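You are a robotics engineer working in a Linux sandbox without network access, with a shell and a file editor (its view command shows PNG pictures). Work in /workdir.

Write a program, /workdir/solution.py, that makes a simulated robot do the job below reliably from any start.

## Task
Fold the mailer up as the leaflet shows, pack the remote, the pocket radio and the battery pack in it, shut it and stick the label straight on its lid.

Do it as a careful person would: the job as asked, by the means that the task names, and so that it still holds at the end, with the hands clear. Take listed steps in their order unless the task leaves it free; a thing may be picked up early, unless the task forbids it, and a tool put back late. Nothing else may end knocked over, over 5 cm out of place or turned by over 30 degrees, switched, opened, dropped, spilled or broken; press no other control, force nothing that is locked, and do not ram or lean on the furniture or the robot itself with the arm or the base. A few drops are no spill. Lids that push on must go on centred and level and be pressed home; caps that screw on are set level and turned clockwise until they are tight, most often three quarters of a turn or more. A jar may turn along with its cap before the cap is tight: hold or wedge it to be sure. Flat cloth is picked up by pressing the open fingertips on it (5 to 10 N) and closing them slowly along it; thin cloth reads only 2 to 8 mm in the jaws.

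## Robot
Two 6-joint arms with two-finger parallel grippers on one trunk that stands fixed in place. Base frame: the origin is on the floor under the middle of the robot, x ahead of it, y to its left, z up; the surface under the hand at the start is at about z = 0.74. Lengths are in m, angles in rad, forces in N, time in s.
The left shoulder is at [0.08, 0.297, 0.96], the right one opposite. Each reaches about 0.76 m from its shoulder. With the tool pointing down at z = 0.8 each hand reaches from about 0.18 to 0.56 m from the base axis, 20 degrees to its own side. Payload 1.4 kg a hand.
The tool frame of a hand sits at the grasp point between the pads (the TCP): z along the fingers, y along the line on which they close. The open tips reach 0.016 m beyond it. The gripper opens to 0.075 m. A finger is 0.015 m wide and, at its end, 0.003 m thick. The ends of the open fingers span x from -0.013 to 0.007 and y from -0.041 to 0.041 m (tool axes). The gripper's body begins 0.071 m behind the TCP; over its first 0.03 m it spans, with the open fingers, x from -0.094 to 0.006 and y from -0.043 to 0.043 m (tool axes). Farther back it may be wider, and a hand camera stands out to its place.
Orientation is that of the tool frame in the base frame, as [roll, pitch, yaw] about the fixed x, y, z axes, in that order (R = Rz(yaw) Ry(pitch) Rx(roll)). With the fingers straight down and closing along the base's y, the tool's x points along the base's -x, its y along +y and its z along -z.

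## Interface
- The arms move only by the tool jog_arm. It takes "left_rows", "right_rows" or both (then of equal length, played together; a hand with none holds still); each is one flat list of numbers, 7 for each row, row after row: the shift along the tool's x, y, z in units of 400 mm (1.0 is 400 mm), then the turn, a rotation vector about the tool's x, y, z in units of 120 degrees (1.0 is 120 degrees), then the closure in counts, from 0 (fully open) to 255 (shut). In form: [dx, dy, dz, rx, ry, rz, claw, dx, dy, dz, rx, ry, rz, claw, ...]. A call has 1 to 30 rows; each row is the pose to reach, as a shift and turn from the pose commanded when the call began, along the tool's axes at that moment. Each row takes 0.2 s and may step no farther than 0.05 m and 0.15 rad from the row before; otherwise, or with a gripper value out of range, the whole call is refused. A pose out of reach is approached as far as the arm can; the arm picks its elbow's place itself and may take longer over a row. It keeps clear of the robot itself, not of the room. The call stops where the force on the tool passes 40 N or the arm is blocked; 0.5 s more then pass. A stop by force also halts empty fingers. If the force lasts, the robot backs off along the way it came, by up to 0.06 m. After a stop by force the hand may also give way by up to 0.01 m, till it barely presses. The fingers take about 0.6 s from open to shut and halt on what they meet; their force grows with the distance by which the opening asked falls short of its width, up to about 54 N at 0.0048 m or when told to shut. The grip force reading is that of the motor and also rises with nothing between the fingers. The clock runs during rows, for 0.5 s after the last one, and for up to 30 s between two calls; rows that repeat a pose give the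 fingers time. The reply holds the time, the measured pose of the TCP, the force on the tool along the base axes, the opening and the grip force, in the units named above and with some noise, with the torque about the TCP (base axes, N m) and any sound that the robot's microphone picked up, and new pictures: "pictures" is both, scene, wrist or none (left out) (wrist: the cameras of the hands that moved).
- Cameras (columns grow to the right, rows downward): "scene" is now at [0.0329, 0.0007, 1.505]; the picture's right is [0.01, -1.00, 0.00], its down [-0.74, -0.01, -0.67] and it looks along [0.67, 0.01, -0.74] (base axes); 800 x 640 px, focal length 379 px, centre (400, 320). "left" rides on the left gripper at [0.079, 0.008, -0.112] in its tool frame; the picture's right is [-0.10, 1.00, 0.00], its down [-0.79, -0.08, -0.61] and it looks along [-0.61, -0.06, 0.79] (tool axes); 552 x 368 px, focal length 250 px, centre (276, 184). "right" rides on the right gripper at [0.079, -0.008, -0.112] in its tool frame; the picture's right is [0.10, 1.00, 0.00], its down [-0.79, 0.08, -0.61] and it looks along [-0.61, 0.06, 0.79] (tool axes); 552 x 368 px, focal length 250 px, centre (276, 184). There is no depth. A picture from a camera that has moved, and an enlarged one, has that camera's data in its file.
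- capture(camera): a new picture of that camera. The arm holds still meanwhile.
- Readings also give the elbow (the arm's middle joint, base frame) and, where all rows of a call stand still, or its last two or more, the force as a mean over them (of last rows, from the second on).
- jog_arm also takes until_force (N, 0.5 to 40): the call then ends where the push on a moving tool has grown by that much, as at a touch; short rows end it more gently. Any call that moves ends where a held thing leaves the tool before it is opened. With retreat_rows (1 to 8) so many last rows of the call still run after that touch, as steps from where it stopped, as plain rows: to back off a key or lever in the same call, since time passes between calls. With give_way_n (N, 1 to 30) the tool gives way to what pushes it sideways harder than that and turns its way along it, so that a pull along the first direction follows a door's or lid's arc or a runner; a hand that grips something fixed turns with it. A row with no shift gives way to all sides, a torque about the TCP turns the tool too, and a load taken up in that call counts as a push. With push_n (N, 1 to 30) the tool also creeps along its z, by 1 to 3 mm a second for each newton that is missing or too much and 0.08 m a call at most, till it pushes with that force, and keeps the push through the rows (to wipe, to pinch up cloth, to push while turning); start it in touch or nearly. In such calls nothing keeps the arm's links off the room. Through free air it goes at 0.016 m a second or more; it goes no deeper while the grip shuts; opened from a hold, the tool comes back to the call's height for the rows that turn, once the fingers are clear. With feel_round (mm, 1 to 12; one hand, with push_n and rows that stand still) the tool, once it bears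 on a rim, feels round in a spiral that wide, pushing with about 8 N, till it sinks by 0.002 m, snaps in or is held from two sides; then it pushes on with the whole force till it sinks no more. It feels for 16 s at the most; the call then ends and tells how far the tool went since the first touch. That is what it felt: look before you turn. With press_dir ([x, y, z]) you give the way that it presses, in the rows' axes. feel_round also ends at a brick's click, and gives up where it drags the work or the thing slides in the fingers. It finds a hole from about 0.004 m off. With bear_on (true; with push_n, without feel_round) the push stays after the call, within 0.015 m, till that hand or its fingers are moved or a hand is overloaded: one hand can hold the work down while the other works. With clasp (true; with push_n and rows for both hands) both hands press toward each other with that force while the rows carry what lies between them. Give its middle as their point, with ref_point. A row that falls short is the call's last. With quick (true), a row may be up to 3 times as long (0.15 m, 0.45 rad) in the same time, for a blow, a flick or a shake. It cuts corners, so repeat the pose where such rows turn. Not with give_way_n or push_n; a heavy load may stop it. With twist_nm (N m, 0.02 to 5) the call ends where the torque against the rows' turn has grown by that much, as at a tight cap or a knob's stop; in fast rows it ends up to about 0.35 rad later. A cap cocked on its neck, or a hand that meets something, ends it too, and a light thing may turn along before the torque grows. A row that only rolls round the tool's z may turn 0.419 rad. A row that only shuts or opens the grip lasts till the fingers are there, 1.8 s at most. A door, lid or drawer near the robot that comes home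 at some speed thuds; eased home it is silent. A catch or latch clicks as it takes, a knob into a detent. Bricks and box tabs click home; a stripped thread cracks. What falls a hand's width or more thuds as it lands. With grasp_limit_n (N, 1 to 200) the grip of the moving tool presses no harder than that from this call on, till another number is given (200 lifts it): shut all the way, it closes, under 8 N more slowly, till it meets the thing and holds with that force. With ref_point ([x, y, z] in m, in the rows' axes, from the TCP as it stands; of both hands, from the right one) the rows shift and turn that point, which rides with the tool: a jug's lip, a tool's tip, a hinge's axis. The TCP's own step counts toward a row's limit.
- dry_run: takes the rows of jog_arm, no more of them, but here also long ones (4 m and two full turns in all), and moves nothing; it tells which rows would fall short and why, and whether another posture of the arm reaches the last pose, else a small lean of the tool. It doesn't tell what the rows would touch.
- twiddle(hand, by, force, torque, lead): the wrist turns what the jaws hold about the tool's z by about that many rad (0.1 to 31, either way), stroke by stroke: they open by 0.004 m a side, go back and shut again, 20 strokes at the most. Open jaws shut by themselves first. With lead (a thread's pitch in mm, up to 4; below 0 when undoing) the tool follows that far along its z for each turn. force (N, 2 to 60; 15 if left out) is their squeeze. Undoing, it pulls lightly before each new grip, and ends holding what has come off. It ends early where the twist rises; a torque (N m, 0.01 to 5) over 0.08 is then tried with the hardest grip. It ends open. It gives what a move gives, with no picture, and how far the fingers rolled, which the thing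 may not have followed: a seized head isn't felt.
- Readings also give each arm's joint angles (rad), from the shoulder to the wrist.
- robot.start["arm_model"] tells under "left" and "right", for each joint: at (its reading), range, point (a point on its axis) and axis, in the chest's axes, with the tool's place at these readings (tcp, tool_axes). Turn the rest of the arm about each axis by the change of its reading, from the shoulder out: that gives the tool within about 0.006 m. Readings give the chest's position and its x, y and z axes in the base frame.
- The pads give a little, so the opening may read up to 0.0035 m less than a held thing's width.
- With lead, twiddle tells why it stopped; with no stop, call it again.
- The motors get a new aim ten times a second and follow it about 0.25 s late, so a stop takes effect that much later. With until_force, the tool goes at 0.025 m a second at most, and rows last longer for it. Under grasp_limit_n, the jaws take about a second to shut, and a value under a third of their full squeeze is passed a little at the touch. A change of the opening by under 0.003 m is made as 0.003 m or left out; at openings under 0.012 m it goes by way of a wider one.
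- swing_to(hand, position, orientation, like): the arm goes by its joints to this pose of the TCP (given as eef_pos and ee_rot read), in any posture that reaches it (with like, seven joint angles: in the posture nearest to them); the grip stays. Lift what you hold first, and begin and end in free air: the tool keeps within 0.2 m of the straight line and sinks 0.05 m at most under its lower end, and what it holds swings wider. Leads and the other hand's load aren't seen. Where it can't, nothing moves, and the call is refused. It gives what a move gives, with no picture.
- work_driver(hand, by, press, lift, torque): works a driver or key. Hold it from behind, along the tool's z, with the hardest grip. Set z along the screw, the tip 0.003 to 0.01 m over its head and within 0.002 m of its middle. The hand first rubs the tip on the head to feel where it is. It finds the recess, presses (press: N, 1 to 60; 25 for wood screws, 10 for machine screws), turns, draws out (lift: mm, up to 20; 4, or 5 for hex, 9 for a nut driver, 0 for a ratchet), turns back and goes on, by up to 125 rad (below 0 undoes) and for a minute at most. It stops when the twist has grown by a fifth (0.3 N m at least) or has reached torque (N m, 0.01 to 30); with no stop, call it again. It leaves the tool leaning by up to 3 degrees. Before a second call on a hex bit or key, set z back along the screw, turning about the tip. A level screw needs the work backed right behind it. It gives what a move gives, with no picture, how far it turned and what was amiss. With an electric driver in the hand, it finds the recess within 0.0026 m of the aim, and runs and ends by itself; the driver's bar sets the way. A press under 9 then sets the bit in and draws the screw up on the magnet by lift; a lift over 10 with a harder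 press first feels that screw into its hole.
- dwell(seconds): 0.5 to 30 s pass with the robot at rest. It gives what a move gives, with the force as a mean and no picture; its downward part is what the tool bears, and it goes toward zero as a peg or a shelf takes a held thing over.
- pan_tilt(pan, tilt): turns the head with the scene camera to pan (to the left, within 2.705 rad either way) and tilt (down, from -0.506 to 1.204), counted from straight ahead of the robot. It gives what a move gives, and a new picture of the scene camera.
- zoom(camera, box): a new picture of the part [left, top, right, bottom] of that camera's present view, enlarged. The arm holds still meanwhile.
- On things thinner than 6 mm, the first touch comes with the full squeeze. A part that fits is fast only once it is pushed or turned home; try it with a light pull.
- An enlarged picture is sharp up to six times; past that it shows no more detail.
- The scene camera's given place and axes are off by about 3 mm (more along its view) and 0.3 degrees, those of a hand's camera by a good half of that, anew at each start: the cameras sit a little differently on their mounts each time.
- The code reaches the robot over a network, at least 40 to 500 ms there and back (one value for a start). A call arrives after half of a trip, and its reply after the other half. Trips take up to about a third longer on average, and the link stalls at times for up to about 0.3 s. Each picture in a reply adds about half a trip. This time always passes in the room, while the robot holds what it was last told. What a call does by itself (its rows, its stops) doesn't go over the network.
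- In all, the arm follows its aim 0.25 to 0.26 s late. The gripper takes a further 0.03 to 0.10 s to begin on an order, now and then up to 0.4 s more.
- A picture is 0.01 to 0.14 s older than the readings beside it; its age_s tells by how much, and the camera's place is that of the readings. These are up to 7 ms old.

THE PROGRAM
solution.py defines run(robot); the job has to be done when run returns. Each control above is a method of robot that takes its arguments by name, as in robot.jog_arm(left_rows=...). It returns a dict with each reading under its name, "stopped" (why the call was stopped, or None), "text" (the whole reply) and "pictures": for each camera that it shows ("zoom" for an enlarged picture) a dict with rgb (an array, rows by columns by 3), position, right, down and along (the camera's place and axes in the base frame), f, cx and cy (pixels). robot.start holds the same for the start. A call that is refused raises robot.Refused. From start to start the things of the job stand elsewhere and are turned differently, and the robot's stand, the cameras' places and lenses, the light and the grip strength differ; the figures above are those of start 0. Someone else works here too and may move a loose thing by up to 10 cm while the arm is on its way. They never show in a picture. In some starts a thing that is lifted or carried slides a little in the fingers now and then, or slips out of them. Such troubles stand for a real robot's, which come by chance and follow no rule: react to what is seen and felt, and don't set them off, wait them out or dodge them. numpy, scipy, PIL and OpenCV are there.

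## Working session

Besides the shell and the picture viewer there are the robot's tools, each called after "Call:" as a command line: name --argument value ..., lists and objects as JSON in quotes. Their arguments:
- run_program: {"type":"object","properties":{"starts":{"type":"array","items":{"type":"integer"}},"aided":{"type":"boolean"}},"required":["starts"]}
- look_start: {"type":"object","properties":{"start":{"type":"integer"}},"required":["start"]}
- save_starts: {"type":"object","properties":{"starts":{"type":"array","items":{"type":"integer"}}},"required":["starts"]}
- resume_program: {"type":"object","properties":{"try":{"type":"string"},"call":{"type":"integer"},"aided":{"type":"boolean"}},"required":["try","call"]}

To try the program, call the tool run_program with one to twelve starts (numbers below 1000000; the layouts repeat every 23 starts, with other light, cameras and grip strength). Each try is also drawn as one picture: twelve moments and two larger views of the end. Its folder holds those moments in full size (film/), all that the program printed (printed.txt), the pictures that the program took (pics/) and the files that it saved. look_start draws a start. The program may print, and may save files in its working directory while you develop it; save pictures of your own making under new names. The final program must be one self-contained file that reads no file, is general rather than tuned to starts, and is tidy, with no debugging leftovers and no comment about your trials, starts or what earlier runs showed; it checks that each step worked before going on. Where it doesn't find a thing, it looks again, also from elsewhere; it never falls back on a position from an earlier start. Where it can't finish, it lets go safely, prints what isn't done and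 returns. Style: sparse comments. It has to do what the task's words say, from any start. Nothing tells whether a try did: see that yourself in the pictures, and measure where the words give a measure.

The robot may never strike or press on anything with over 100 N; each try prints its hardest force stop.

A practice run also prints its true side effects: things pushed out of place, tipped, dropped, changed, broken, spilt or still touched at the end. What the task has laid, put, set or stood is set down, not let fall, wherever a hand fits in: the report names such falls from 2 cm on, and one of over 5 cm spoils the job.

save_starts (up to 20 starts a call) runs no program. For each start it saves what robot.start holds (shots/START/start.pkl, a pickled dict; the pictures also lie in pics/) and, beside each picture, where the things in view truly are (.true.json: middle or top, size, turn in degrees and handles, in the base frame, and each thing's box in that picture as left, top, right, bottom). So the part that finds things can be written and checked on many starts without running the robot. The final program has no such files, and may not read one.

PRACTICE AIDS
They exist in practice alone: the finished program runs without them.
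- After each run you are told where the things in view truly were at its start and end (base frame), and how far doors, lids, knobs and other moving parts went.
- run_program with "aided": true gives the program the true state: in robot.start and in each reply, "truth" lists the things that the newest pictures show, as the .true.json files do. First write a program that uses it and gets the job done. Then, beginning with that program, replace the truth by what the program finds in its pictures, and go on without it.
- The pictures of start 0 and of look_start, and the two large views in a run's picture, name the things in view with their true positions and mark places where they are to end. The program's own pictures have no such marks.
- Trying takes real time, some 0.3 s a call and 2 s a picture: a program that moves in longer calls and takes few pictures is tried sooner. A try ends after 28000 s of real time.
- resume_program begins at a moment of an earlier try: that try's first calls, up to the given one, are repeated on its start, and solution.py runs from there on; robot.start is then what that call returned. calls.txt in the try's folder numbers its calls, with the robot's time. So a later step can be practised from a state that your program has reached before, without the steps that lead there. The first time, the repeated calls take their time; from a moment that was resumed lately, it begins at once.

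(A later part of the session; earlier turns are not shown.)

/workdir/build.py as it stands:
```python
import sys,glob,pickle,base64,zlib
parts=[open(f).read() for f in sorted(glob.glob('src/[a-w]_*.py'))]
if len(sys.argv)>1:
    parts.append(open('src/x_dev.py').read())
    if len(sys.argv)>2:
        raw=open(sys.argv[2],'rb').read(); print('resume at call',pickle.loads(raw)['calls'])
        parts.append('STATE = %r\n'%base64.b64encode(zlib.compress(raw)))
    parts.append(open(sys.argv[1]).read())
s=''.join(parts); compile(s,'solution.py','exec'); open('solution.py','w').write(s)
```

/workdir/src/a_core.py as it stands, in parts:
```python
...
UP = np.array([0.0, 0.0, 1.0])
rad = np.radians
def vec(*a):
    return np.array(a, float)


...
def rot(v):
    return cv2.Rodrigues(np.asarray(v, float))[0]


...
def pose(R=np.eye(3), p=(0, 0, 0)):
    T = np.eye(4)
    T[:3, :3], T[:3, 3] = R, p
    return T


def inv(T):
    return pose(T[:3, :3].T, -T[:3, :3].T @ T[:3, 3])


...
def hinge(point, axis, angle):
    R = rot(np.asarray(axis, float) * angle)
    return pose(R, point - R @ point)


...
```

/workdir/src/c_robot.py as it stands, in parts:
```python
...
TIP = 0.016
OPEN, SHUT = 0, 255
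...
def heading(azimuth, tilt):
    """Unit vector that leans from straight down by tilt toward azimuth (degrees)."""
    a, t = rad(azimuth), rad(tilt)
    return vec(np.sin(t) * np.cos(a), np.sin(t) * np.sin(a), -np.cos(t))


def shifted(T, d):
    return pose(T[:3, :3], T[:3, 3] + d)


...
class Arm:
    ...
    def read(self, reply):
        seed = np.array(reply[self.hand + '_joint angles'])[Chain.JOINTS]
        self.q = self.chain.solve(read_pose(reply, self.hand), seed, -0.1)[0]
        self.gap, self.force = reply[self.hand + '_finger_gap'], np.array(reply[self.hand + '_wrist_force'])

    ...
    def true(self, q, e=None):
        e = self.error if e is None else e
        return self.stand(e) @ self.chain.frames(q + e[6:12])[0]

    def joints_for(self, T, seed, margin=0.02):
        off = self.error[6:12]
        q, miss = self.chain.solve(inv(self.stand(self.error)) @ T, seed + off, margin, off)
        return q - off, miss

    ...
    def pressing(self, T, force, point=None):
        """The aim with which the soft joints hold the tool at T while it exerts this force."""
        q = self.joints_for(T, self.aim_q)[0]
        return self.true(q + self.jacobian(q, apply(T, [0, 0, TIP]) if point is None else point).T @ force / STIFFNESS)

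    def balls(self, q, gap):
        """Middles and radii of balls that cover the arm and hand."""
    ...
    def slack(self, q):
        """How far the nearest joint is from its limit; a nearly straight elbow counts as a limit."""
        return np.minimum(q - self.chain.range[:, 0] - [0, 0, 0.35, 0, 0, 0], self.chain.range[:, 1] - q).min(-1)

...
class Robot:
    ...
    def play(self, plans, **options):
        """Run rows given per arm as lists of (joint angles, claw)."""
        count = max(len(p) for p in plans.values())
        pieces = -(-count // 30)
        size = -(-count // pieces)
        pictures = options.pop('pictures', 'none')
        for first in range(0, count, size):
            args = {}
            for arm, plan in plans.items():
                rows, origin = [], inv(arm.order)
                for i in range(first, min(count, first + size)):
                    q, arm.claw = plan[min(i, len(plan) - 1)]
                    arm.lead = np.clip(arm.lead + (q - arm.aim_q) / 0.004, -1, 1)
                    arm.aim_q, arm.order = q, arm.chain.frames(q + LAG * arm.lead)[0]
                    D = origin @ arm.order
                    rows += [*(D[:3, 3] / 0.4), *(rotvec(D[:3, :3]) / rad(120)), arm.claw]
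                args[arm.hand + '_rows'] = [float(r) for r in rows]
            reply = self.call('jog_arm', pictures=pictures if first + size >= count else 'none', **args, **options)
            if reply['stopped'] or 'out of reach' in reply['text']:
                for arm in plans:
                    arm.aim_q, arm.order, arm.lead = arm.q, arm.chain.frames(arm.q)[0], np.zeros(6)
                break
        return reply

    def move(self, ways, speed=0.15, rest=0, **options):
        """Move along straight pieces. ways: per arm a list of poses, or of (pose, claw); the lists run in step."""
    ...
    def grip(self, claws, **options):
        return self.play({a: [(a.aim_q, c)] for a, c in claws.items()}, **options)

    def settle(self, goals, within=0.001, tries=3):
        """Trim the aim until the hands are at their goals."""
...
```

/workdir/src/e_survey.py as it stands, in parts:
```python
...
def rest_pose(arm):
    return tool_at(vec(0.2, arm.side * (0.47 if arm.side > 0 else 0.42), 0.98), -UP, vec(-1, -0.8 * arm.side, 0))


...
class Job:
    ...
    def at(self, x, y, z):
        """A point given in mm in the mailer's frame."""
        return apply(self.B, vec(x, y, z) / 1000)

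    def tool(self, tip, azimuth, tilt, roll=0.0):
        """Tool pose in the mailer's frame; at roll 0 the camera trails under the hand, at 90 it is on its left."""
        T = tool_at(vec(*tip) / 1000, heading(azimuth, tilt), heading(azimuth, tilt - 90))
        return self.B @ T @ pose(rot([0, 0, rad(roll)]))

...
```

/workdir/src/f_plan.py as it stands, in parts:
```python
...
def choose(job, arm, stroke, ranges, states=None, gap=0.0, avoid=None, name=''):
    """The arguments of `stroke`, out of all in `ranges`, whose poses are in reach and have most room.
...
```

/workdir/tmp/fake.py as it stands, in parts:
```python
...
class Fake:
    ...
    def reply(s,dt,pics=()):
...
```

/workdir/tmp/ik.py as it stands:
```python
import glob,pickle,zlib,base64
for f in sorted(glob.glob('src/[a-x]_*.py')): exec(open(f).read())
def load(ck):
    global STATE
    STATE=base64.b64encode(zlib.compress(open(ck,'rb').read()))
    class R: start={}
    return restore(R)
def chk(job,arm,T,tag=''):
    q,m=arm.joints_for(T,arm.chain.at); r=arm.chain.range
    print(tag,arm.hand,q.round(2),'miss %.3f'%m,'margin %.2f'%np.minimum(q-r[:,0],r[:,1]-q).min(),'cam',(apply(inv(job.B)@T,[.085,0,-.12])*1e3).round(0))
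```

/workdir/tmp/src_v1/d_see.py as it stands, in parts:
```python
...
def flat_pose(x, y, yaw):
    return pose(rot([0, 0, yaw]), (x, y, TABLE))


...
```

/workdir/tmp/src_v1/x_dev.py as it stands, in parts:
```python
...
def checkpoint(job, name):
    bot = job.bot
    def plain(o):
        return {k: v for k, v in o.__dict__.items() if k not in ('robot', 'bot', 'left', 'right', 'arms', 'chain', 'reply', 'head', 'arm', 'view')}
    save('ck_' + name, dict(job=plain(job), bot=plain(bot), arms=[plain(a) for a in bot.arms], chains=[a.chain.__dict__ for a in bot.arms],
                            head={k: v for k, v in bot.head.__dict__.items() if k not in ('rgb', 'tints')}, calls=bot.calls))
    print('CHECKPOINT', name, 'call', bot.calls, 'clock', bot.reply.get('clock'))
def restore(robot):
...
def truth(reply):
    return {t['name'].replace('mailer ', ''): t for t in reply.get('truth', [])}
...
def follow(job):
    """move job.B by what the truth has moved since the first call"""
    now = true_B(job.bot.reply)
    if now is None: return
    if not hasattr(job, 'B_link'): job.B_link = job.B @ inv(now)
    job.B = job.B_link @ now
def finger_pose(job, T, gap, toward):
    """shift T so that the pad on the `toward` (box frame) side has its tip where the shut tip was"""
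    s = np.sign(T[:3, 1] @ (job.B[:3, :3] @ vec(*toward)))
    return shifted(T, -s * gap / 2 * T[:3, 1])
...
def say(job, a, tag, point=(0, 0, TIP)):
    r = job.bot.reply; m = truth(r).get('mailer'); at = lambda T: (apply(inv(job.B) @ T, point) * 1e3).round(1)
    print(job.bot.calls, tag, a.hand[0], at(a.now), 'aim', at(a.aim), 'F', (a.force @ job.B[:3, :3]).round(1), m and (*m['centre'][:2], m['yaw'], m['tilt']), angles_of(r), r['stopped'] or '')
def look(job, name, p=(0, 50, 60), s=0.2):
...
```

```bash
cd /workdir && python3 - <<'EOF'
import json,glob
for s in (5,0):
  for t in json.load(open(glob.glob(f'/workdir/shots/{s}/pics/*scene*.true.json')[0]))['things']:
    if not t['name'].startswith('mailer '): print(t)
EOF
cat > tmp/lib1.py <<'EOF'
def setup(robot):
    global job,bot,L,R,W
    job=restore(robot)
    bot,L,R=job.bot,job.left,job.right
    W=lambda *f: job.B[:3,:3]@vec(*f)
    if not getattr(job,'things',None):
        job.things={n:(pose(rot([0,0,rad(a)]),c),vec(*s)/2) for n,c,s,a in (('feeder',(0.622,-0.303,0.777),(0.12,0.118,0.075),-107),
           ('remote',(0.586,0.256,0.748),(0.135,0.04,0.016),99),('radio',(0.322,0.414,0.749),(0.092,0.054,0.018),83),('battery',(0.488,0.218,0.748),(0.048,0.046,0.016),-44))}
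    sync()
NAMES={'front wall':'front','back wall':'back','lid':'lid','tuck flap':'flap'}
for _s,_S in (('left','L'),('right','R')):
    for _a,_b in (('front ear','fear'),('back ear','bear'),('lid wing','wing'),('outer wall','outer'),('wall top','top'),('inner wall','inner')): NAMES[_s+' '+_a]=_b+_S
def sync(**fake):
    follow(job)
    job.angles.update(fake)
    for n,t in truth(bot.reply).items():
        if n in NAMES and 'now' in t: job.angles[NAMES[n]]=t['now']
def angles_of(reply):
    return {NAMES[n]:t['now'] for n,t in truth(reply).items() if n in NAMES and abs(t.get('now',0))>0.5}
def hold(arm,xs,ys,azs,avoid,states=None,f=25,claw=SHUT,tilts=(35,20,45,10),rolls=(0,-45,45,-90,90),name='hold'):
    st=states or [None]
    o,_=choose(job,arm,lambda x,y,a,t,r:[job.tool((x,y,5),a,t,r)]*len(st),(xs,ys,azs,tilts,rolls),st,0.075*(1-claw/255),avoid,name)
    H=arm.held=job.tool((o[0],o[1],5),*o[2:])
    go(job,arm,shifted(H,0.025*UP),claw)
    bot.move({arm:[shifted(H,0.007*UP),arm.pressing(H,W(0,0,-2)),arm.pressing(H,W(0,0,-f))]},speed=0.1); say(job,arm,name)
def let_go(arm,lift=0.025):
    bot.move({arm:[arm.held,shifted(arm.held,lift*UP)]})
def park(*arms):
    for a in arms: go(job,a,rest_pose(a))
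EOF
cat > tmp/e18b.py <<'EOF'
def run(robot):
    setup(robot)
    def f(a,r,tilt=14,x=40):
        T=job.tool((x,-64-r*np.cos(rad(a)),r*np.sin(rad(a))),90,tilt,-90)
        return finger_pose(job,T,0.075,(0,-1,0))
    T=f(0,70); pt=(0,np.sign(T[:3,1]@W(0,-1,0))*0.0375,TIP)
    go(job,R,shifted(f(0,73),0.02*UP),OPEN)
    swept=R.balls(R.joints_for(np.array([f(a,62) for a in (0,30,60)]),R.chain.at)[0],0.075)
    hold(L,(-30,-50,-70),(-35,-20,0),(-20,0,-40,-60),swept,[{'front':60}])
    bot.move({R:shifted(f(0,73),0.008*UP)}); bot.settle({R:shifted(f(0,73),0.008*UP)},0.002,1)
    tip=job.at(40,-130,0)
    bot.move({R:[R.pressing(f(0,73),W(0,0,-2),tip),R.pressing(f(0,65),W(0,2,-2),tip),R.pressing(f(0,65),W(0,10,-2),tip)]},speed=0.06); say(job,R,'push',pt)
    for a,n,m in ((10,10,5),(20,10,10),(30,6,10),(45,3,8),(60,2,7)):
        u=vec(0,np.cos(rad(a)),-np.sin(rad(a))); v=vec(0,np.sin(rad(a)),np.cos(rad(a)))
        bot.move({R:R.pressing(f(a,65-a/8),W(*(n*u+m*v)),tip)},speed=0.1); say(job,R,f'front {a}',pt)
    bot.move({R:[f(45,60),f(25,72),f(45,85),f(60,85,0)]}); say(job,R,'off',pt); let_go(L); sync(front=25)
    def p(x,a,r=141,out=8,az=8,tilt=50,roll=-90):
        return job.tool((x,64+r*np.cos(rad(a))+out*np.sin(rad(a)),r*np.sin(rad(a))-out*np.cos(rad(a))),az,tilt,roll)
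    go(job,L,p(-200,25),SHUT)
    checkpoint(job,'front1')
    if job.angles['front']<10: return
    H=R.held=job.tool((30,-110,5),90,0,-90)
    bot.move({R:[(shifted(H,0.05*UP),SHUT),shifted(H,0.007*UP),R.pressing(H,W(0,0,-8))]},speed=0.1); say(job,R,'seesaw')
    look(job,'seesaw',(0,50,50))
    bot.move({L:[p(-185,6),p(-120,6)]}); say(job,L,'under')
    let_go(R,0.06); say(job,R,'released'); sync()
    A=(15,35,60,85,105)
    swept=L.balls(L.joints_for(np.array([p(-90,a) for a in A]),L.chain.at)[0],0)
    hold(R,(0,20,40),(25,10,-5),(140,120,160,180),swept,[{'back':a} for a in A])
    for a in (15,35,60):
        bot.move({L:p(-100,a)},speed=0.1); say(job,L,f'arc {a}')
    look(job,'60',(0,100,60),.2); sync(back=60)
    if job.angles['back']<10: return
    bot.move({L:[p(-80,a) for a in (75,90,105)]},speed=0.1); say(job,L,f'arc 105')
    look(job,'105',(0,50,60),.2); sync(back=105)
    checkpoint(job,'b105')
EOF
cat tmp/lib1.py tmp/e18b.py > tmp/e18.py; python3 build.py tmp/e18.py runs/019_start5/ck_pinched.pkl && time python3 tmp/fake.py | grep "call\|FAKE\|choose\| go " | cut -c1-150 | tail -32
```

```text
{'name': 'mailer', 'centre': [0.365, -0.052, 0.741], 'size': [0.206, 0.128, 0.003], 'yaw': -82.0, 'tilt': 0, 'foot_top_z': [0.74, 0.743], 'box': [395, 324, 483, 374]}
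{'name': 'remote', 'centre': [0.586, 0.256, 0.748], 'size': [0.135, 0.04, 0.016], 'yaw': 99.0, 'tilt': 0, 'foot_top_z': [0.74, 0.755], 'box': [309, 260, 357, 275]}
{'name': 'pocket radio', 'centre': [0.322, 0.414, 0.749], 'size': [0.092, 0.054, 0.018], 'yaw': 83.0, 'tilt': 0, 'foot_top_z': [0.74, 0.758], 'box': [227, 332, 272, 360]}
{'name': 'battery pack', 'centre': [0.488, 0.218, 0.748], 'size': [0.048, 0.046, 0.016], 'yaw': -44.0, 'tilt': 0, 'foot_top_z': [0.74, 0.756], 'box': [328, 285, 352, 308]}
{'name': 'label', 'centre': [0.594, -0.294, 0.815], 'size': [0.076, 0.114, 0.0], 'yaw': -107.0, 'tilt': 0, 'foot_top_z': [0.814, 0.816], 'box': [518, 251, 552, 286]}
{'name': 'mailer', 'centre': [0.492, 0.056, 0.741], 'size': [0.206, 0.128, 0.003], 'yaw': 19.0, 'tilt': 0, 'foot_top_z': [0.74, 0.743], 'box': [340, 352, 419, 442]}
{'name': 'remote', 'centre': [0.486, 0.502, 0.748], 'size': [0.135, 0.04, 0.016], 'yaw': -87.0, 'tilt': 0, 'foot_top_z': [0.74, 0.755], 'box': [150, 386, 215, 403]}
{'name': 'pocket radio', 'centre': [0.659, 0.389, 0.749], 'size': [0.092, 0.054, 0.018], 'yaw': 9.0, 'tilt': 0, 'foot_top_z': [0.74, 0.758], 'box': [242, 320, 265, 337]}
{'name': 'battery pack', 'centre': [0.619, 0.3, 0.748], 'size': [0.048, 0.046, 0.016], 'yaw': -148.0, 'tilt': 0, 'foot_top_z': [0.74, 0.756], 'box': [271, 336, 296, 360]}
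{'name': 'label', 'centre': [0.426, -0.313, 0.815], 'size': [0.076, 0.114, 0.0], 'yaw': -71.0, 'tilt': 0, 'foot_top_z': [0.814, 0.816], 'box': [522, 376, 586, 433]}
{'name': 'label feeder', 'centre': [0.451, -0.304, 0.777], 'size': [0.12, 0.118, 0.075], 'yaw': -71.0, 'tilt': 0, 'foot_top_z': [0.74, 0.815], 'box': [501, 365, 584, 438]}
resume at call 36
   call 37 rows 4 zbody L 270 R 49  jmargin L 0.10 R 0.71 clear [369.  -5.] <<<<<<
  choose hold left [-30, -20, -20, 35, -90] room 18 slack 0.97
   call 38 rows 18 zbody L 50 R 49  jmargin L 0.16 R 0.71 clear [41. -5.] <<<<<<
   call 39 rows 7 zbody L -54 R 49  jmargin L 0.97 R 0.71 clear [42. -5.] <<<<<<
   call 40 rows 1 zbody L -54 R 34  jmargin L 1.08 R 0.70 clear [79. -5.] <<<<<<
   call 41 rows 1 zbody L -54 R 37  jmargin L 1.08 R 0.72 clear [75. -3.] <<<<<<
   call 42 rows 8 zbody L -54 R 24  jmargin L 1.08 R 0.69 clear [46. -8.] <<<<<<
CHECKPOINT front1 call 50 clock 25.5
  choose hold right [0, 10, 120, 35, -90] room 15 slack 0.62
   call 56 rows 9 zbody L 19 R -45  jmargin L 0.75 R 0.54 clear [190.  -4.] <<<<<<
   call 57 rows 2 zbody L 34 R -45  jmargin L 0.76 R 0.54 clear [216.  -4.] <<<<<<
   call 58 rows 3 zbody L 59 R -45  jmargin L 0.77 R 0.54 clear [206.  -4.] <<<<<<
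   call 59 rows 4 zbody L 100 R -45  jmargin L 0.78 R 0.54 clear [192.  -4.] <<<<<<
   call 61 rows 7 zbody L 138 R -45  jmargin L 0.80 R 0.54 clear [111.  -4.] <<<<<<
CHECKPOINT b105 call 62 clock 44.0
real	0m2.406s
user	0m2.364s
sys	0m0.156s
```

```bash
cd /workdir && sed -i 's/def f(a,r,tilt=14/def f(a,r,tilt=11/' tmp/e18b.py; cat tmp/lib1.py tmp/e18b.py > tmp/e18.py; python3 build.py tmp/e18.py runs/019_start5/ck_pinched.pkl
```

```text
resume at call 36
```

Call:
resume_program --try "019_start5" --call 36 --aided true

```text
start 5: the program ran to its end; ended at 115 s after 14 calls; force stops 1, the hardest at 40 N; side effects: none; picture: runs/020_start5/film.png
truly, at the start (base frame, m): mailer middle [0.365, -0.052, 0.741], turned -82.0 degrees; remote middle [0.586, 0.256, 0.748], turned 99.0 degrees; mailer inside top [0.369, -0.051, 0.743], turned -82.0 degrees; pocket radio middle [0.322, 0.414, 0.749], turned 83.0 degrees; battery pack middle [0.488, 0.218, 0.748], turned -44.0 degrees; label middle [0.594, -0.294, 0.815], turned -107.0 degrees; mailer front wall middle [0.27, -0.065, 0.741], turned to 0.0 degrees (shut 90.0, open 0.0); mailer right front ear middle [0.289, -0.192, 0.741], turned to -0.0 degrees (shut 90.0, open 0.0); mailer right outer wall middle [0.384, -0.186, 0.741], turned to 0.0 degrees (shut 90.0, open 0.0); mailer back wall middle [0.461, -0.038, 0.741], turned to -0.0 degrees (shut 90.0, open 0.0); mailer right wall top middle [0.389, -0.222, 0.741], turned to 0.0 degrees (shut 90.0, open 0.0); mailer left front ear middle [0.253, 0.062, 0.741], turned to -0.0 degrees (shut 90.0, open 0.0); mailer left outer wall middle [0.346, 0.083, 0.741], turned to 0.0 degrees (shut 90.0, open 0.0); mailer right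 back ear middle [0.477, -0.166, 0.741], turned to 0.0 degrees (shut 90.0, open 0.0); mailer right inner wall middle [0.394, -0.257, 0.741], turned to 0.0 degrees (shut 90.0, open 0.0); mailer left wall top middle [0.341, 0.119, 0.741], turned to 0.0 degrees (shut 90.0, open 0.0)
truly, at the end (base frame, m): mailer middle [0.363, -0.049, 0.742], turned -80.0 degrees; remote middle [0.586, 0.256, 0.748], turned 99.0 degrees; mailer inside top [0.367, -0.048, 0.743], turned -80.0 degrees; pocket radio middle [0.322, 0.414, 0.749], turned 83.0 degrees; battery pack middle [0.488, 0.218, 0.748], turned -44.0 degrees; label middle [0.594, -0.294, 0.815], turned -107.0 degrees; mailer front wall middle [0.269, -0.066, 0.744], turned to 5.2 degrees (shut 90.0, open 0.0); mailer left lid wing middle [0.531, 0.1, 0.742], turned to 0.1 degrees (shut 90.0, open 0.0); mailer right front ear middle [0.293, -0.193, 0.744], turned to 0.0 degrees (shut 90.0, open 0.0); mailer left back ear middle [0.433, 0.095, 0.742], turned to 0.3 degrees (shut 90.0, open 0.0); mailer right outer wall middle [0.388, -0.183, 0.742], turned to 0.1 degrees (shut 90.0, open 0.0); mailer right wall top middle [0.394, -0.218, 0.742], turned to -0.1 degrees (shut 90.0, open 0.0); mailer left front ear middle [0.246, 0.061, 0.744], turned to -0.0 degrees (shut 90.0, open 0.0); mailer back wall middle [0.458, -0.031, 0.741], turned to -0.0 degrees (shut 90.0, open 0.0); mailer lid middle [0.551, -0.014, 0.742], turned to 0.0 degrees (shut 90.0, open 0.0); mailer left outer wall middle [0.338, 0.085, 0.742], turned to 0.5 degrees (shut 90.0, open 0.0)
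truly, parts that move: mailer front wall turns from 90 (shut) to 0 (open) degrees: 0 at the start, 0 to 22.2 on the way, 5.2 at the end; mailer right front ear turns from 90 (shut) to 0 (open) degrees: -0 at the start, -0 to -0 on the way, 0 at the end; mailer right outer wall turns from 90 (shut) to 0 (open) degrees: 0 at the start, 0 to 0.4 on the way, 0.1 at the end; mailer back wall turns from 90 (shut) to 0 (open) degrees: -0 at the start, -0.3 to -0 on the way, -0 at the end; mailer right wall top turns from 90 (shut) to 0 (open) degrees: 0 at the start, -0.1 to 0 on the way, -0.1 at the end; mailer left front ear turns from 90 (shut) to 0 (open) degrees: -0 at the start, -0 to -0 on the way, -0 at the end; mailer left outer wall turns from 90 (shut) to 0 (open) degrees: 0 at the start, 0 to 0.5 on the way, 0.5 at the end; mailer right back ear turns from 90 (shut) to 0 (open) degrees: 0 at the start, 0 to 0.2 on the way, 0.2 at the end
  choose hold left [-30, -20, -20, 35, -90] room 12 slack 0.97
39 hold l [-36.2 -22.1  -0.2] aim [-102.7  -28.8  -76.9] F [-1.7 -4.1 28.4] (0.356, -0.051, -82.0, 0) {'front': 3.6} 
42 push r [  42.  -130.8   -1.1] aim [ 25.8 -73.9  14.1] F [  0.1 -13.1  -2.6] (0.356, -0.051, -82.0, 0) {'front': 3.6} 
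  ! 43 jog_arm ['stopped in row 2 (left hand): the force on the tool passed its limit at 40 N (the readings are from after the stop); the commanded pose is now the measured one']
43 front 10 r [  47.6 -127.2   16.6] aim [  47.6 -127.2   16.6] F [-0.5  0.1  0.3] (0.363, -0.049, -80.0, 0) {'front': 5.2} stopped in row 2 (left hand): the force on the tool passed its limit at 40 N (the readings are from after the stop); the commanded pose is now the measured one
44 front 20 r [ 21.1 -30.7  62. ] aim [ 23.3 -39.7  57.1] F [ 0.8 -1.2 -0.1] (0.363, -0.049, -80.0, 0) {'front': 5.2} 
45 front 30 r [ 24.3 -37.8  64.5] aim [ 26.4 -48.2  59.6] F [ 0.3 -0.6  1.6] (0.363, -0.049, -80.0, 0) {'front': 5.2} 
46 front 45 r [ 27.2 -41.3  67.9] aim [ 29.9 -52.5  62.7] F [-2.7  1.4 -1.3] (0.363, -0.049, -80.0, 0) {'front': 5.2} 
47 front 60 r [ 29.8 -34.3  72.4] aim [ 31.4 -44.1  67.1] F [ 3.5 -6.3  0.1] (0.363, -0.049, -80.0, 0) {'front': 5.2} 
48 off r [ 38.8 -98.8  76.6] aim [  40.  -106.5   73.6] F [ 3.1 -4.8 -0.7] (0.363, -0.049, -80.0, 0) {'front': 5.2} 
CHECKPOINT front1 call 50 clock 114.9
```

```bash
cd /workdir && python3 - <<'EOF'
s=open('src/c_robot.py').read()
s=s.replace("""                for arm in plans:
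                    arm.aim_q, arm.order""","""                for arm in self.arms if reply['stopped'] else plans:
                    arm.aim_q, arm.order""")
open('src/c_robot.py','w').write(s)
s=open('tmp/e18b.py').read()
i=s.index("    def f(a,r"); j=s.index("    def p(x,a")
s=s[:i]+"    pinch_lift(R,(50,-129.3),90,65.3,-90,squeeze=20,press=22,steps=(6,12,18,23,28,34,40,46)); sync(front=25)\n"+s[j:]
open('tmp/e19b.py','w').write(s)
EOF
cat >> tmp/lib1.py <<'EOF'
def pinch_lift(arm,edge,az,length,roll,squeeze=16,press=22,steps=(8,16,24)):
    d=heading(az,90); edge=vec(*edge,0); b=edge+75*d+3*UP
    def g(a,tilt,gap=75):
        return job.tool(a+gap/2*(d*np.cos(rad(tilt))+UP*np.sin(rad(tilt))),az,tilt,roll)
    s=np.sign(g(edge,0)[:3,1]@W(*(-d))); pt=lambda:(0,s*arm.gap/2,TIP)
    P=lambda p: job.at(*p)
    go(job,arm,g(edge-7*d+30*UP,8),OPEN); bot.move({arm:g(edge-7*d+9*UP,8)}); bot.settle({arm:g(edge-7*d+9*UP,8)},0.002,1)
    bot.move({arm:[arm.pressing(g(edge-7*d,8),W(0,0,-2),P(edge)),arm.pressing(g(edge+3*d,8),W(0,0,-2)+W(*d),P(edge))]},speed=0.04); say(job,arm,'touch',pt())
    edge=edge+3*d; b=b+3*d
    bot.move({arm:[arm.pressing(g(edge,2.3),W(0,0,-3)),arm.pressing(g(edge,2.3),W(0,0,-press))]},speed=0.08); say(job,arm,'press',pt())
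    bot.grip({arm:SHUT},grasp_limit_n=squeeze); say(job,arm,f'squeeze {arm.gap} {bot.reply[arm.hand+"_gripper_force"]}',pt())
    for th in steps:
        a=edge+length*(d-d*np.cos(rad(th))+UP*np.sin(rad(th))); v=b-a
        T=g(a,np.degrees(np.arctan2(v[2],v@d)),np.linalg.norm(v))
        bot.move({arm:arm.pressing(T,W(0,0,-press),P(b))},speed=0.03); say(job,arm,f'th {th} {arm.gap}',pt())
        if 0<arm.gap<0.05: break
    bot.move({arm:(T,SHUT)}); bot.grip({arm:OPEN},grasp_limit_n=200)
    bot.move({arm:[shifted(T,W(*(-0.012*d+0.015*UP))),g(edge+70*UP,0)]}); say(job,arm,'off'); sync()
EOF
cat tmp/lib1.py tmp/e19b.py > tmp/e19.py; python3 build.py tmp/e19.py runs/019_start5/ck_pinched.pkl && time python3 tmp/fake.py | grep "call\|FAKE\|choose\| go " | cut -c1-150 | tail -32
```

```text
resume at call 36
CHECKPOINT front1 call 54 clock 26.899999999999995
  choose hold right [0, 10, 120, 35, -90] room 15 slack 0.62
   call 60 rows 9 zbody L 19 R -45  jmargin L 0.75 R 0.54 clear [190.  -3.] <<<<<<
   call 61 rows 2 zbody L 34 R -45  jmargin L 0.76 R 0.54 clear [216.  -3.] <<<<<<
   call 62 rows 3 zbody L 59 R -45  jmargin L 0.77 R 0.54 clear [207.  -3.] <<<<<<
   call 63 rows 4 zbody L 100 R -45  jmargin L 0.78 R 0.54 clear [192.  -3.] <<<<<<
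   call 65 rows 7 zbody L 138 R -45  jmargin L 0.80 R 0.54 clear [111.  -3.] <<<<<<
CHECKPOINT b105 call 66 clock 44.8
real	0m1.960s
user	0m1.953s
sys	0m0.134s
```

Call:
resume_program --try "019_start5" --call 36 --aided true

```text
start 5: the program ran to its end; ended at 140 s after 28 calls; force stops 1, the hardest at 40 N; side effects: parcel is still touched; picture: runs/021_start5/film.png
truly, at the start (base frame, m): mailer middle [0.365, -0.052, 0.741], turned -82.0 degrees; remote middle [0.586, 0.256, 0.748], turned 99.0 degrees; mailer inside top [0.369, -0.051, 0.743], turned -82.0 degrees; pocket radio middle [0.322, 0.414, 0.749], turned 83.0 degrees; battery pack middle [0.488, 0.218, 0.748], turned -44.0 degrees; label middle [0.594, -0.294, 0.815], turned -107.0 degrees; mailer front wall middle [0.27, -0.065, 0.741], turned to 0.0 degrees (shut 90.0, open 0.0); mailer right front ear middle [0.289, -0.192, 0.741], turned to -0.0 degrees (shut 90.0, open 0.0); mailer right outer wall middle [0.384, -0.186, 0.741], turned to 0.0 degrees (shut 90.0, open 0.0); mailer back wall middle [0.461, -0.038, 0.741], turned to -0.0 degrees (shut 90.0, open 0.0); mailer right wall top middle [0.389, -0.222, 0.741], turned to 0.0 degrees (shut 90.0, open 0.0); mailer left front ear middle [0.253, 0.062, 0.741], turned to -0.0 degrees (shut 90.0, open 0.0); mailer left outer wall middle [0.346, 0.083, 0.741], turned to 0.0 degrees (shut 90.0, open 0.0); mailer right back ear middle [0.477, -0.166, 0.741], turned to 0.0 degrees (shut 90.0, open 0.0); mailer right inner wall middle [0.394, -0.257, 0.741], turned to 0.0 degrees (shut 90.0, open 0.0); mailer left wall top middle [0.341, 0.119, 0.741], turned to 0.0 degrees (shut 90.0, open 0.0)
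truly, at the end (base frame, m): mailer middle [0.357, -0.064, 0.741], turned -89.0 degrees; remote middle [0.586, 0.256, 0.748], turned 99.0 degrees; mailer inside top [0.361, -0.064, 0.743], turned -89.0 degrees; pocket radio middle [0.322, 0.414, 0.749], turned 83.0 degrees; battery pack middle [0.488, 0.218, 0.748], turned -44.0 degrees; label middle [0.594, -0.294, 0.815], turned -107.0 degrees; mailer back wall middle [0.454, -0.063, 0.742], turned to 0.6 degrees (shut 90.0, open 0.0); mailer front wall middle [0.262, -0.066, 0.749], turned to 13.9 degrees (shut 90.0, open 0.0); mailer left back ear middle [0.45, 0.066, 0.742], turned to 0.1 degrees (shut 90.0, open 0.0); mailer left lid wing middle [0.548, 0.054, 0.75], turned to 20.2 degrees (shut 90.0, open 0.0); mailer right outer wall middle [0.36, -0.2, 0.742], turned to 0.4 degrees (shut 90.0, open 0.0); mailer left outer wall middle [0.355, 0.072, 0.742], turned to 0.0 degrees (shut 90.0, open 0.0); mailer right back ear middle [0.455, -0.191, 0.742], turned to 0.5 degrees (shut 90.0, open 0.0); mailer right front ear middle [0.265, -0.195, 0.749], turned to 0.4 degrees (shut 90.0, open 0.0); mailer left front ear middle [0.261, 0.063, 0.749], turned to -0.0 degrees (shut 90.0, open 0.0); mailer right wall top middle [0.36, -0.236, 0.742], turned to 0.0 degrees (shut 90.0, open 0.0)
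truly, parts that move: mailer front wall turns from 90 (shut) to 0 (open) degrees: 0 at the start, 0 to 43.7 on the way, 13.9 at the end; mailer right front ear turns from 90 (shut) to 0 (open) degrees: -0 at the start, -0 to 0.4 on the way, 0.4 at the end; mailer right outer wall turns from 90 (shut) to 0 (open) degrees: 0 at the start, 0 to 1.2 on the way, 0.4 at the end; mailer back wall turns from 90 (shut) to 0 (open) degrees: -0 at the start, -1 to 9.3 on the way, 0.6 at the end; mailer right wall top turns from 90 (shut) to 0 (open) degrees: 0 at the start, 0 to 0 on the way, 0 at the end; mailer left front ear turns from 90 (shut) to 0 (open) degrees: -0 at the start, -0 to -0 on the way, -0 at the end; mailer left outer wall turns from 90 (shut) to 0 (open) degrees: 0 at the start, 0 to 0.2 on the way, 0 at the end; mailer right back ear turns from 90 (shut) to 0 (open) degrees: 0 at the start, 0 to 0.5 on the way, 0.5 at the end
.7} 
46 th 23 0.0618 r [  51.7 -126.9   23.6] aim [  46.6 -131.1   -7.4] F [ 0.5 -1.  19.2] (0.356, -0.051, -82.0, 0) {'front': 22.4} 
47 th 28 0.0608 r [  51.7 -124.1   28.7] aim [  45.3 -120.9   -7.5] F [-0.2 -1.  18.8] (0.356, -0.051, -82.0, 0) {'front': 27.1} 
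48 th 34 0.0608 r [  52.  -120.8   33.7] aim [  44.2 -109.3   -8.5] F [ 0.5 -2.5 17.3] (0.356, -0.051, -82.0, 0) {'front': 32.4} 
49 th 40 0.0605 r [  51.8 -117.    39. ] aim [ 43.6 -98.1 -11. ] F [-0.6 -1.2 16.9] (0.356, -0.051, -82.0, 0) {'front': 38.1} 
50 th 46 0.0605 r [  51.6 -112.6   43.6] aim [ 43.5 -87.8 -14.7] F [ 1.4 -2.4 15.9] (0.356, -0.051, -82.0, 0) {'front': 43.7} 
  ! 51 jog_arm ['stopped in row 2 (right hand): the held thing left the tool; the commanded pose is now the measured one']
53 off r [ 50.4 -90.2  70.5] aim [ 50.  -88.8  70. ] F [-2.9  3.  -0.4] (0.357, -0.052, -82.0, 0) {'front': 17.3} 
CHECKPOINT front1 call 54 clock 124.1
55 seesaw r [  31.2 -115.1    2.1] aim [  31.2 -119.6   -4.8] F [-0.2  0.4 10.2] (0.356, -0.052, -82.0, 7) {'front': 7.1} 
56 LOOK 0 seesaw {'front': 7.1}
57 under l [-123.5  206.6    5.5] aim [-120.   205.1    6.8] F [-1.6  0.9  0.3] (0.357, -0.054, -83.0, 8) {'front': 7.5, 'back': -1.0} 
58 released r [  30.  -108.5   63.9] aim [  30. -110.   65.] F [ 0.5 -1.1 -2. ] (0.358, -0.059, -84.0, 3) {'wingL': 2.6, 'front': 13.5, 'outerR': 1.2, 'back': -0.7} 
  choose hold right [0, 10, 120, 35, -90] room 15 slack 0.61
60 hold r [ 2.8 -3.9 -6.2] aim [ 58.8 -96.3 -71. ] F [ 3.1 -5.3 25.2] (0.357, -0.06, -85.0, 0) {'wingL': 6.6, 'front': 13.6, 'back': 3.7, 'outerR': 0.7, 'lid': 1.4} 
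  ! 61 jog_arm ['stopped in row 3 (right hand): the force on the tool passed its limit at 40 N (the readings are from after the stop); the commanded pose is now the measured one']
61 arc 15 l [-137.5  204.6    2.7] aim [-137.5  204.6    2.7] F [ 1.2  5.2 -2. ] (0.358, -0.061, -86.0, 1) {'wingL': 2.5, 'back': 1.0, 'front': 13.7, 'outerR': 0.6, 'lid': 1.2} stopped in row 3 (right hand): the force on the tool passed its limit at 40 N (the readings are from after the stop); the commanded pose is now the measured one
62 arc 35 l [-107.7  191.5   67.2] aim [-100.   184.1   74.3] F [ 1.2  8.8 -4.2] (0.357, -0.064, -89.0, 0) {'wingL': 49.3, 'back': 9.3, 'front': 13.9, 'lid': 5.7} 
63 arc 60 l [-103.1  142.7  117.4] aim [-100.   141.4  118.1] F [ 0.8  5.4 -1. ] (0.357, -0.064, -89.0, 0) {'back': 0.6, 'front': 13.9, 'wingL': 20.2} 
64 LOOK 1 60 {'back': 0.6, 'front': 13.9, 'wingL': 20.2}
```

```bash
cd /workdir && head -14 runs/021_start5/printed.txt | cut -c1-200
```

```text
40 touch r [  53.3 -135.8   -1.7] aim [  48.6 -122.2   -1.1] F [ 1.3 -5.1  0.4] (0.356, -0.051, -82.0, 0) {'front': 3.6} 
41 press r [  51.7 -137.9    0.1] aim [  53.1 -159.1  -21.6] F [-0.5 -4.8 24.2] (0.356, -0.051, -82.0, 0) {'front': 3.6} 
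42 squeeze 0.0678 16.8 r [  51.4 -131.9    0.1] aim [  53.1 -155.8  -21.9] F [-2.  -4.1 22.9] (0.356, -0.051, -82.0, 0) {'front': 3.9} 
43 th 6 0.0675 r [  51.  -131.7    7.2] aim [  53.1 -164.9  -14.8] F [-0.2 -0.6 21.9] (0.356, -0.051, -82.0, 0) {'front': 10.1} 
44 th 12 0.0632 r [  50.5 -131.    13.5] aim [  50.5 -152.5  -11.2] F [ 1.8 -2.7 20.7] (0.356, -0.051, -82.0, 0) {'front': 15.7} 
45 th 18 0.0618 r [  51.  -128.8   19.2] aim [  48.2 -140.8   -8.6] F [ 3.4 -2.6 20.5] (0.356, -0.051, -82.0, 0) {'front': 20.7} 
46 th 23 0.0618 r [  51.7 -126.9   23.6] aim [  46.6 -131.1   -7.4] F [ 0.5 -1.  19.2] (0.356, -0.051, -82.0, 0) {'front': 22.4} 
47 th 28 0.0608 r [  51.7 -124.1   28.7] aim [  45.3 -120.9   -7.5] F [-0.2 -1.  18.8] (0.356, -0.051, -82.0, 0) {'front': 27.1} 
48 th 34 0.0608 r [  52.  -120.8   33.7] aim [  44.2 -109.3   -8.5] F [ 0.5 -2.5 17.3] (0.356, -0.051, -82.0, 0) {'front': 32.4} 
49 th 40 0.0605 r [  51.8 -117.    39. ] aim [ 43.6 -98.1 -11. ] F [-0.6 -1.2 16.9] (0.356, -0.051, -82.0, 0) {'front': 38.1} 
50 th 46 0.0605 r [  51.6 -112.6   43.6] aim [ 43.5 -87.8 -14.7] F [ 1.4 -2.4 15.9] (0.356, -0.051, -82.0, 0) {'front': 43.7} 
  ! 51 jog_arm ['stopped in row 2 (right hand): the held thing left the tool; the commanded pose is now the measured one']
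53 off r [ 50.4 -90.2  70.5] aim [ 50.  -88.8  70. ] F [-2.9  3.  -0.4] (0.357, -0.052, -82.0, 0) {'front': 17.3} 
CHECKPOINT front1 call 54 clock 124.1
```

View /workdir/runs/021_start5/sheet.png

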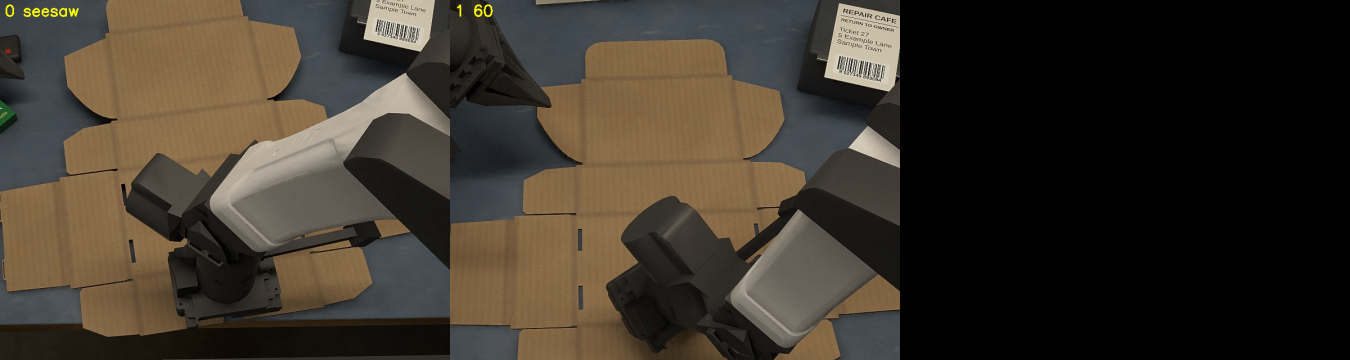

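```bash
cd /workdir && cat tmp/lg.py; python3 - <<'EOF'
import pickle,numpy as np
np.set_printoptions(precision=3,suppress=True,linewidth=200)
for run,h,r in (('020','left',range(38,45)),('021','right',range(59,63))):
    for e in pickle.load(open(f'/workdir/runs/{run}_start5/log.pkl','rb')):
        if e['n'] in r: print(e['n'],e['clock'],e[h]['F'],e[h]['M'],e[h]['q'],(e[h]['aim_q']-e[h]['q'])*np.array([80,80,80,15,10,10]),e[h]['gap'],e[h]['grip'])
EOF
grep -n "" runs/021_start5/calls.txt | tail -8 | cut -c1-200
```

```text
exec(open('tmp/ik.py').read())
import sys
job=load('runs/006_start5/ck_ready.pkl')
def show(run,lo,hi,hand,side):
    a=getattr(job,hand); log=pickle.load(open(f'runs/{run}/log.pkl','rb'))
    for e in log:
        if lo<=e['n']<=hi:
            d=e[hand]; T=a.true(d['q']); p=apply(T,[0,side*d['gap']/2,TIP])
            low=[apply(inv(job.B)@T,[x,side*(d['gap']/2+t),TIP])*1e3 for x in (-.006,.0065) for t in (0,.003)]
            qo=a.chain.solve(d['order'],d['q'])[0]; tau=(qo-d['q'])*STIFFNESS
            print(e['n'],round(e['clock'],1),(apply(inv(job.B),p)*1e3).round(1),'z',np.array(low)[:,2].round(1),'tau',tau.round(2),'F',(d['F']@job.B[:3,:3]).round(1),angles_of(e))
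show('015_start5',28,35,'left',1)
print(); show('014_start5',28,33,'left',1)
print(); show('014_start5',59,66,'left',-1)
38 96.6 [ 3.6 -1.8 -1.3] [0.09, 0.03, -0.09] [0.595 0.785 1.697 0.47  1.009 0.416] [-0.687  0.563 -0.735  0.091 -0.043 -0.005] 0.0 45.7
39 98.6 [-4.3  1.1 28.4] [-0.25, -0.33, 0.14] [0.591 0.851 1.708 0.412 1.035 0.401] [-0.333  9.955  3.591  0.029  2.549 -0.649] 0.0 46.1
40 99.5 [-3.1  1.7 27.3] [-0.27, -0.25, 0.12] [0.591 0.851 1.708 0.413 1.034 0.402] [-0.373  9.95   3.583  0.022  2.551 -0.656] 0.0 45.7
41 100.4 [-4.6  1.1 27. ] [-0.22, -0.3, 0.08] [0.591 0.851 1.708 0.413 1.034 0.402] [-0.373  9.95   3.583  0.022  2.551 -0.656] 0.0 45.5
42 102.4 [-3.2  0.8 27.6] [-0.19, -0.32, 0.1] [0.59  0.852 1.708 0.412 1.032 0.401] [-0.301  9.904  3.6    0.033  2.571 -0.65 ] 0.0 46.0
43 103.9 [ 2.5 -0.8 -0.2] [-0.07, 0.03, 0.03] [0.586 0.851 1.696 0.404 0.993 0.413] [ 0.022 10.023  4.516  0.149  2.965 -0.768] 0.0 0.0
44 105.5 [ 2.  -1.5 -0.2] [-0.07, 0.1, 0.03] [0.586 0.85  1.699 0.403 1.017 0.412] [ 0.068 10.097  4.354  0.172  2.725 -0.756] 0.0 0.0
59 132.7 [0.  0.8 2. ] [-0.04, 0.11, 0.01] [ 0.868  0.42   2.45  -0.345  1.732 -1.408] [-0.097 -0.211 -0.93   0.08   0.026 -0.029] 0.0 46.2
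60 135.2 [-4.9 -3.7 25.2] [0.06, -0.18, 0.01] [ 0.871  0.533  2.47  -0.458  1.7   -1.379] [-0.233  8.362  3.68   3.511 -1.291  0.54 ] 0.0 45.2
61 136.5 [0.  0.4 1.9] [0.04, -0.12, -0.05] [ 0.87   0.52   2.468 -0.504  1.729 -1.393] [-0.154  9.407  3.824  4.193 -1.577  0.68 ] 0.0 0.0
62 138.1 [-1.2 -0.8  3.6] [-0.06, -0.02, -0.02] [ 0.87   0.521  2.47  -0.489  1.736 -1.391] [-0.019 -0.079 -0.174 -0.219 -0.065 -0.02 ] 0.0 0.0
57:57 128.0 s jog_arm
58:58 129.2 s jog_arm
59:59 132.7 s jog_arm
60:60 135.2 s jog_arm
61:61 136.5 s jog_arm
62:62 138.1 s jog_arm
63:63 139.6 s jog_arm
64:64 139.7 s zoom
```

```bash
cd /workdir && cat > tmp/k.py <<'EOF'
exec(open('tmp/ik.py').read())
job=load('runs/006_start5/ck_ready.pkl'); L,R=job.left,job.right
for cy in (-0.1,0,0.1):
  job.B=flat_pose(0.385,cy,0); job.B=flat_pose(0.385,cy,rad(-90))
  for roll in (-90,90):
    for az,tilt in ((0,70),(20,70),(20,90),(-20,70),(0,90)):
        out=[]; q=L.chain.at
        for a in (7,30,60,90,120,150,168):
            T=job.B@hinge(vec(0,.064,.0015),vec(1,0,0),rad(a))@inv(job.B)@job.tool((-120,205,1.5),az,tilt,roll)
            q,m=L.joints_for(T,q); out.append('%4.2f'%L.slack(q) if m<0.001 else '  x ')
        print(cy,roll,az,tilt,*out)
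EOF
python3 tmp/k.py
```

```text
-0.1 -90 0 70   x    x    x    x    x    x    x 
-0.1 -90 20 70 0.62 0.67 0.06   x    x    x    x 
-0.1 -90 20 90 0.36 0.14   x    x    x    x    x 
-0.1 -90 -20 70   x    x    x    x    x    x    x 
-0.1 -90 0 90   x  0.14 0.17 0.21   x    x    x 
-0.1 90 0 70   x    x    x    x    x    x    x 
-0.1 90 20 70   x    x    x    x    x    x    x 
-0.1 90 20 90 0.13   x    x    x    x    x    x 
-0.1 90 -20 70   x    x    x    x    x    x    x 
-0.1 90 0 90   x    x    x    x    x    x    x 
0 -90 0 70   x    x    x    x    x    x    x 
0 -90 20 70 0.46 0.47   x    x    x    x    x 
0 -90 20 90 0.31   x    x    x    x    x    x 
0 -90 -20 70   x    x    x    x    x    x    x 
0 -90 0 90   x    x    x    x    x    x    x 
0 90 0 70   x    x    x    x    x    x    x 
0 90 20 70   x    x    x    x    x    x    x 
0 90 20 90 0.02   x    x    x    x    x    x 
0 90 -20 70   x    x    x    x    x    x    x 
0 90 0 90   x    x    x    x    x    x    x 
0.1 -90 0 70   x  -0.16 0.17 0.06   x    x    x 
0.1 -90 20 70 0.33 0.27   x    x    x    x    x 
0.1 -90 20 90 0.12   x    x    x    x    x    x 
0.1 -90 -20 70   x    x  0.43 0.34 0.20   x    x 
0.1 -90 0 90   x    x    x    x    x    x    x 
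0.1 90 0 70   x    x    x    x    x    x    x 
0.1 90 20 70   x    x    x    x    x    x    x 
0.1 90 20 90   x    x    x    x    x    x    x 
0.1 90 -20 70   x    x    x    x    x    x    x 
0.1 90 0 90   x    x    x    x    x    x    x 
```

```bash
cd /workdir && cat > tmp/k.py <<'EOF'
exec(open('tmp/ik.py').read())
job=load('runs/006_start5/ck_ready.pkl'); L,R=job.left,job.right
for cx,cy in ((0.39,-0.12),(0.39,0),(0.39,0.12),(0.37,0)):
  job.B=flat_pose(cx,cy,rad(-90))
  for x,r,az,tilt in ((-65,220,25,60),(-65,220,30,65),(-122,150,15,60),(-122,150,25,60),(-122,150,5,60)):
        out=[]; q=L.chain.at
        for a in (1,30,60,90,120):
            T=finger_pose(job,job.tool((x,64+r*np.cos(rad(a)),r*np.sin(rad(a))),az,tilt,-90),0.075,(0,0,-1))
            q,m=L.joints_for(T,q); out.append('%4.2f'%L.slack(q) if m<0.001 else '  x ')
        print(cx,cy,x,r,az,tilt,*out)
EOF
python3 tmp/k.py
```

```text
0.39 -0.12 -65 220 25 60   x    x  0.56 0.87 0.78
0.39 -0.12 -65 220 30 65   x  -0.16 0.82 0.77 0.68
0.39 -0.12 -122 150 15 60   x    x    x    x    x 
0.39 -0.12 -122 150 25 60 0.51 0.73 0.85 0.90 0.83
0.39 -0.12 -122 150 5 60   x    x    x    x    x 
0.39 0 -65 220 25 60   x    x    x    x    x 
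0.39 0 -65 220 30 65   x    x    x    x    x 
0.39 0 -122 150 15 60 0.13 0.47 0.58 0.58 0.59
0.39 0 -122 150 25 60 0.65 0.67 0.68 0.69 0.70
0.39 0 -122 150 5 60   x    x    x    x    x 
0.39 0.12 -65 220 25 60   x    x  0.60 0.59 0.58
0.39 0.12 -65 220 30 65   x    x    x    x    x 
0.39 0.12 -122 150 15 60   x    x    x    x    x 
0.39 0.12 -122 150 25 60 0.42 0.55 0.54 0.53 0.52
0.39 0.12 -122 150 5 60   x    x    x    x    x 
0.37 0 -65 220 25 60   x    x    x    x    x 
0.37 0 -65 220 30 65 0.30 0.69 0.77 0.82 0.52
0.37 0 -122 150 15 60 0.47 0.57 0.58 0.58 0.59
0.37 0 -122 150 25 60 0.68 0.68 0.68 0.69 0.66
0.37 0 -122 150 5 60   x    x    x    x    x 
```

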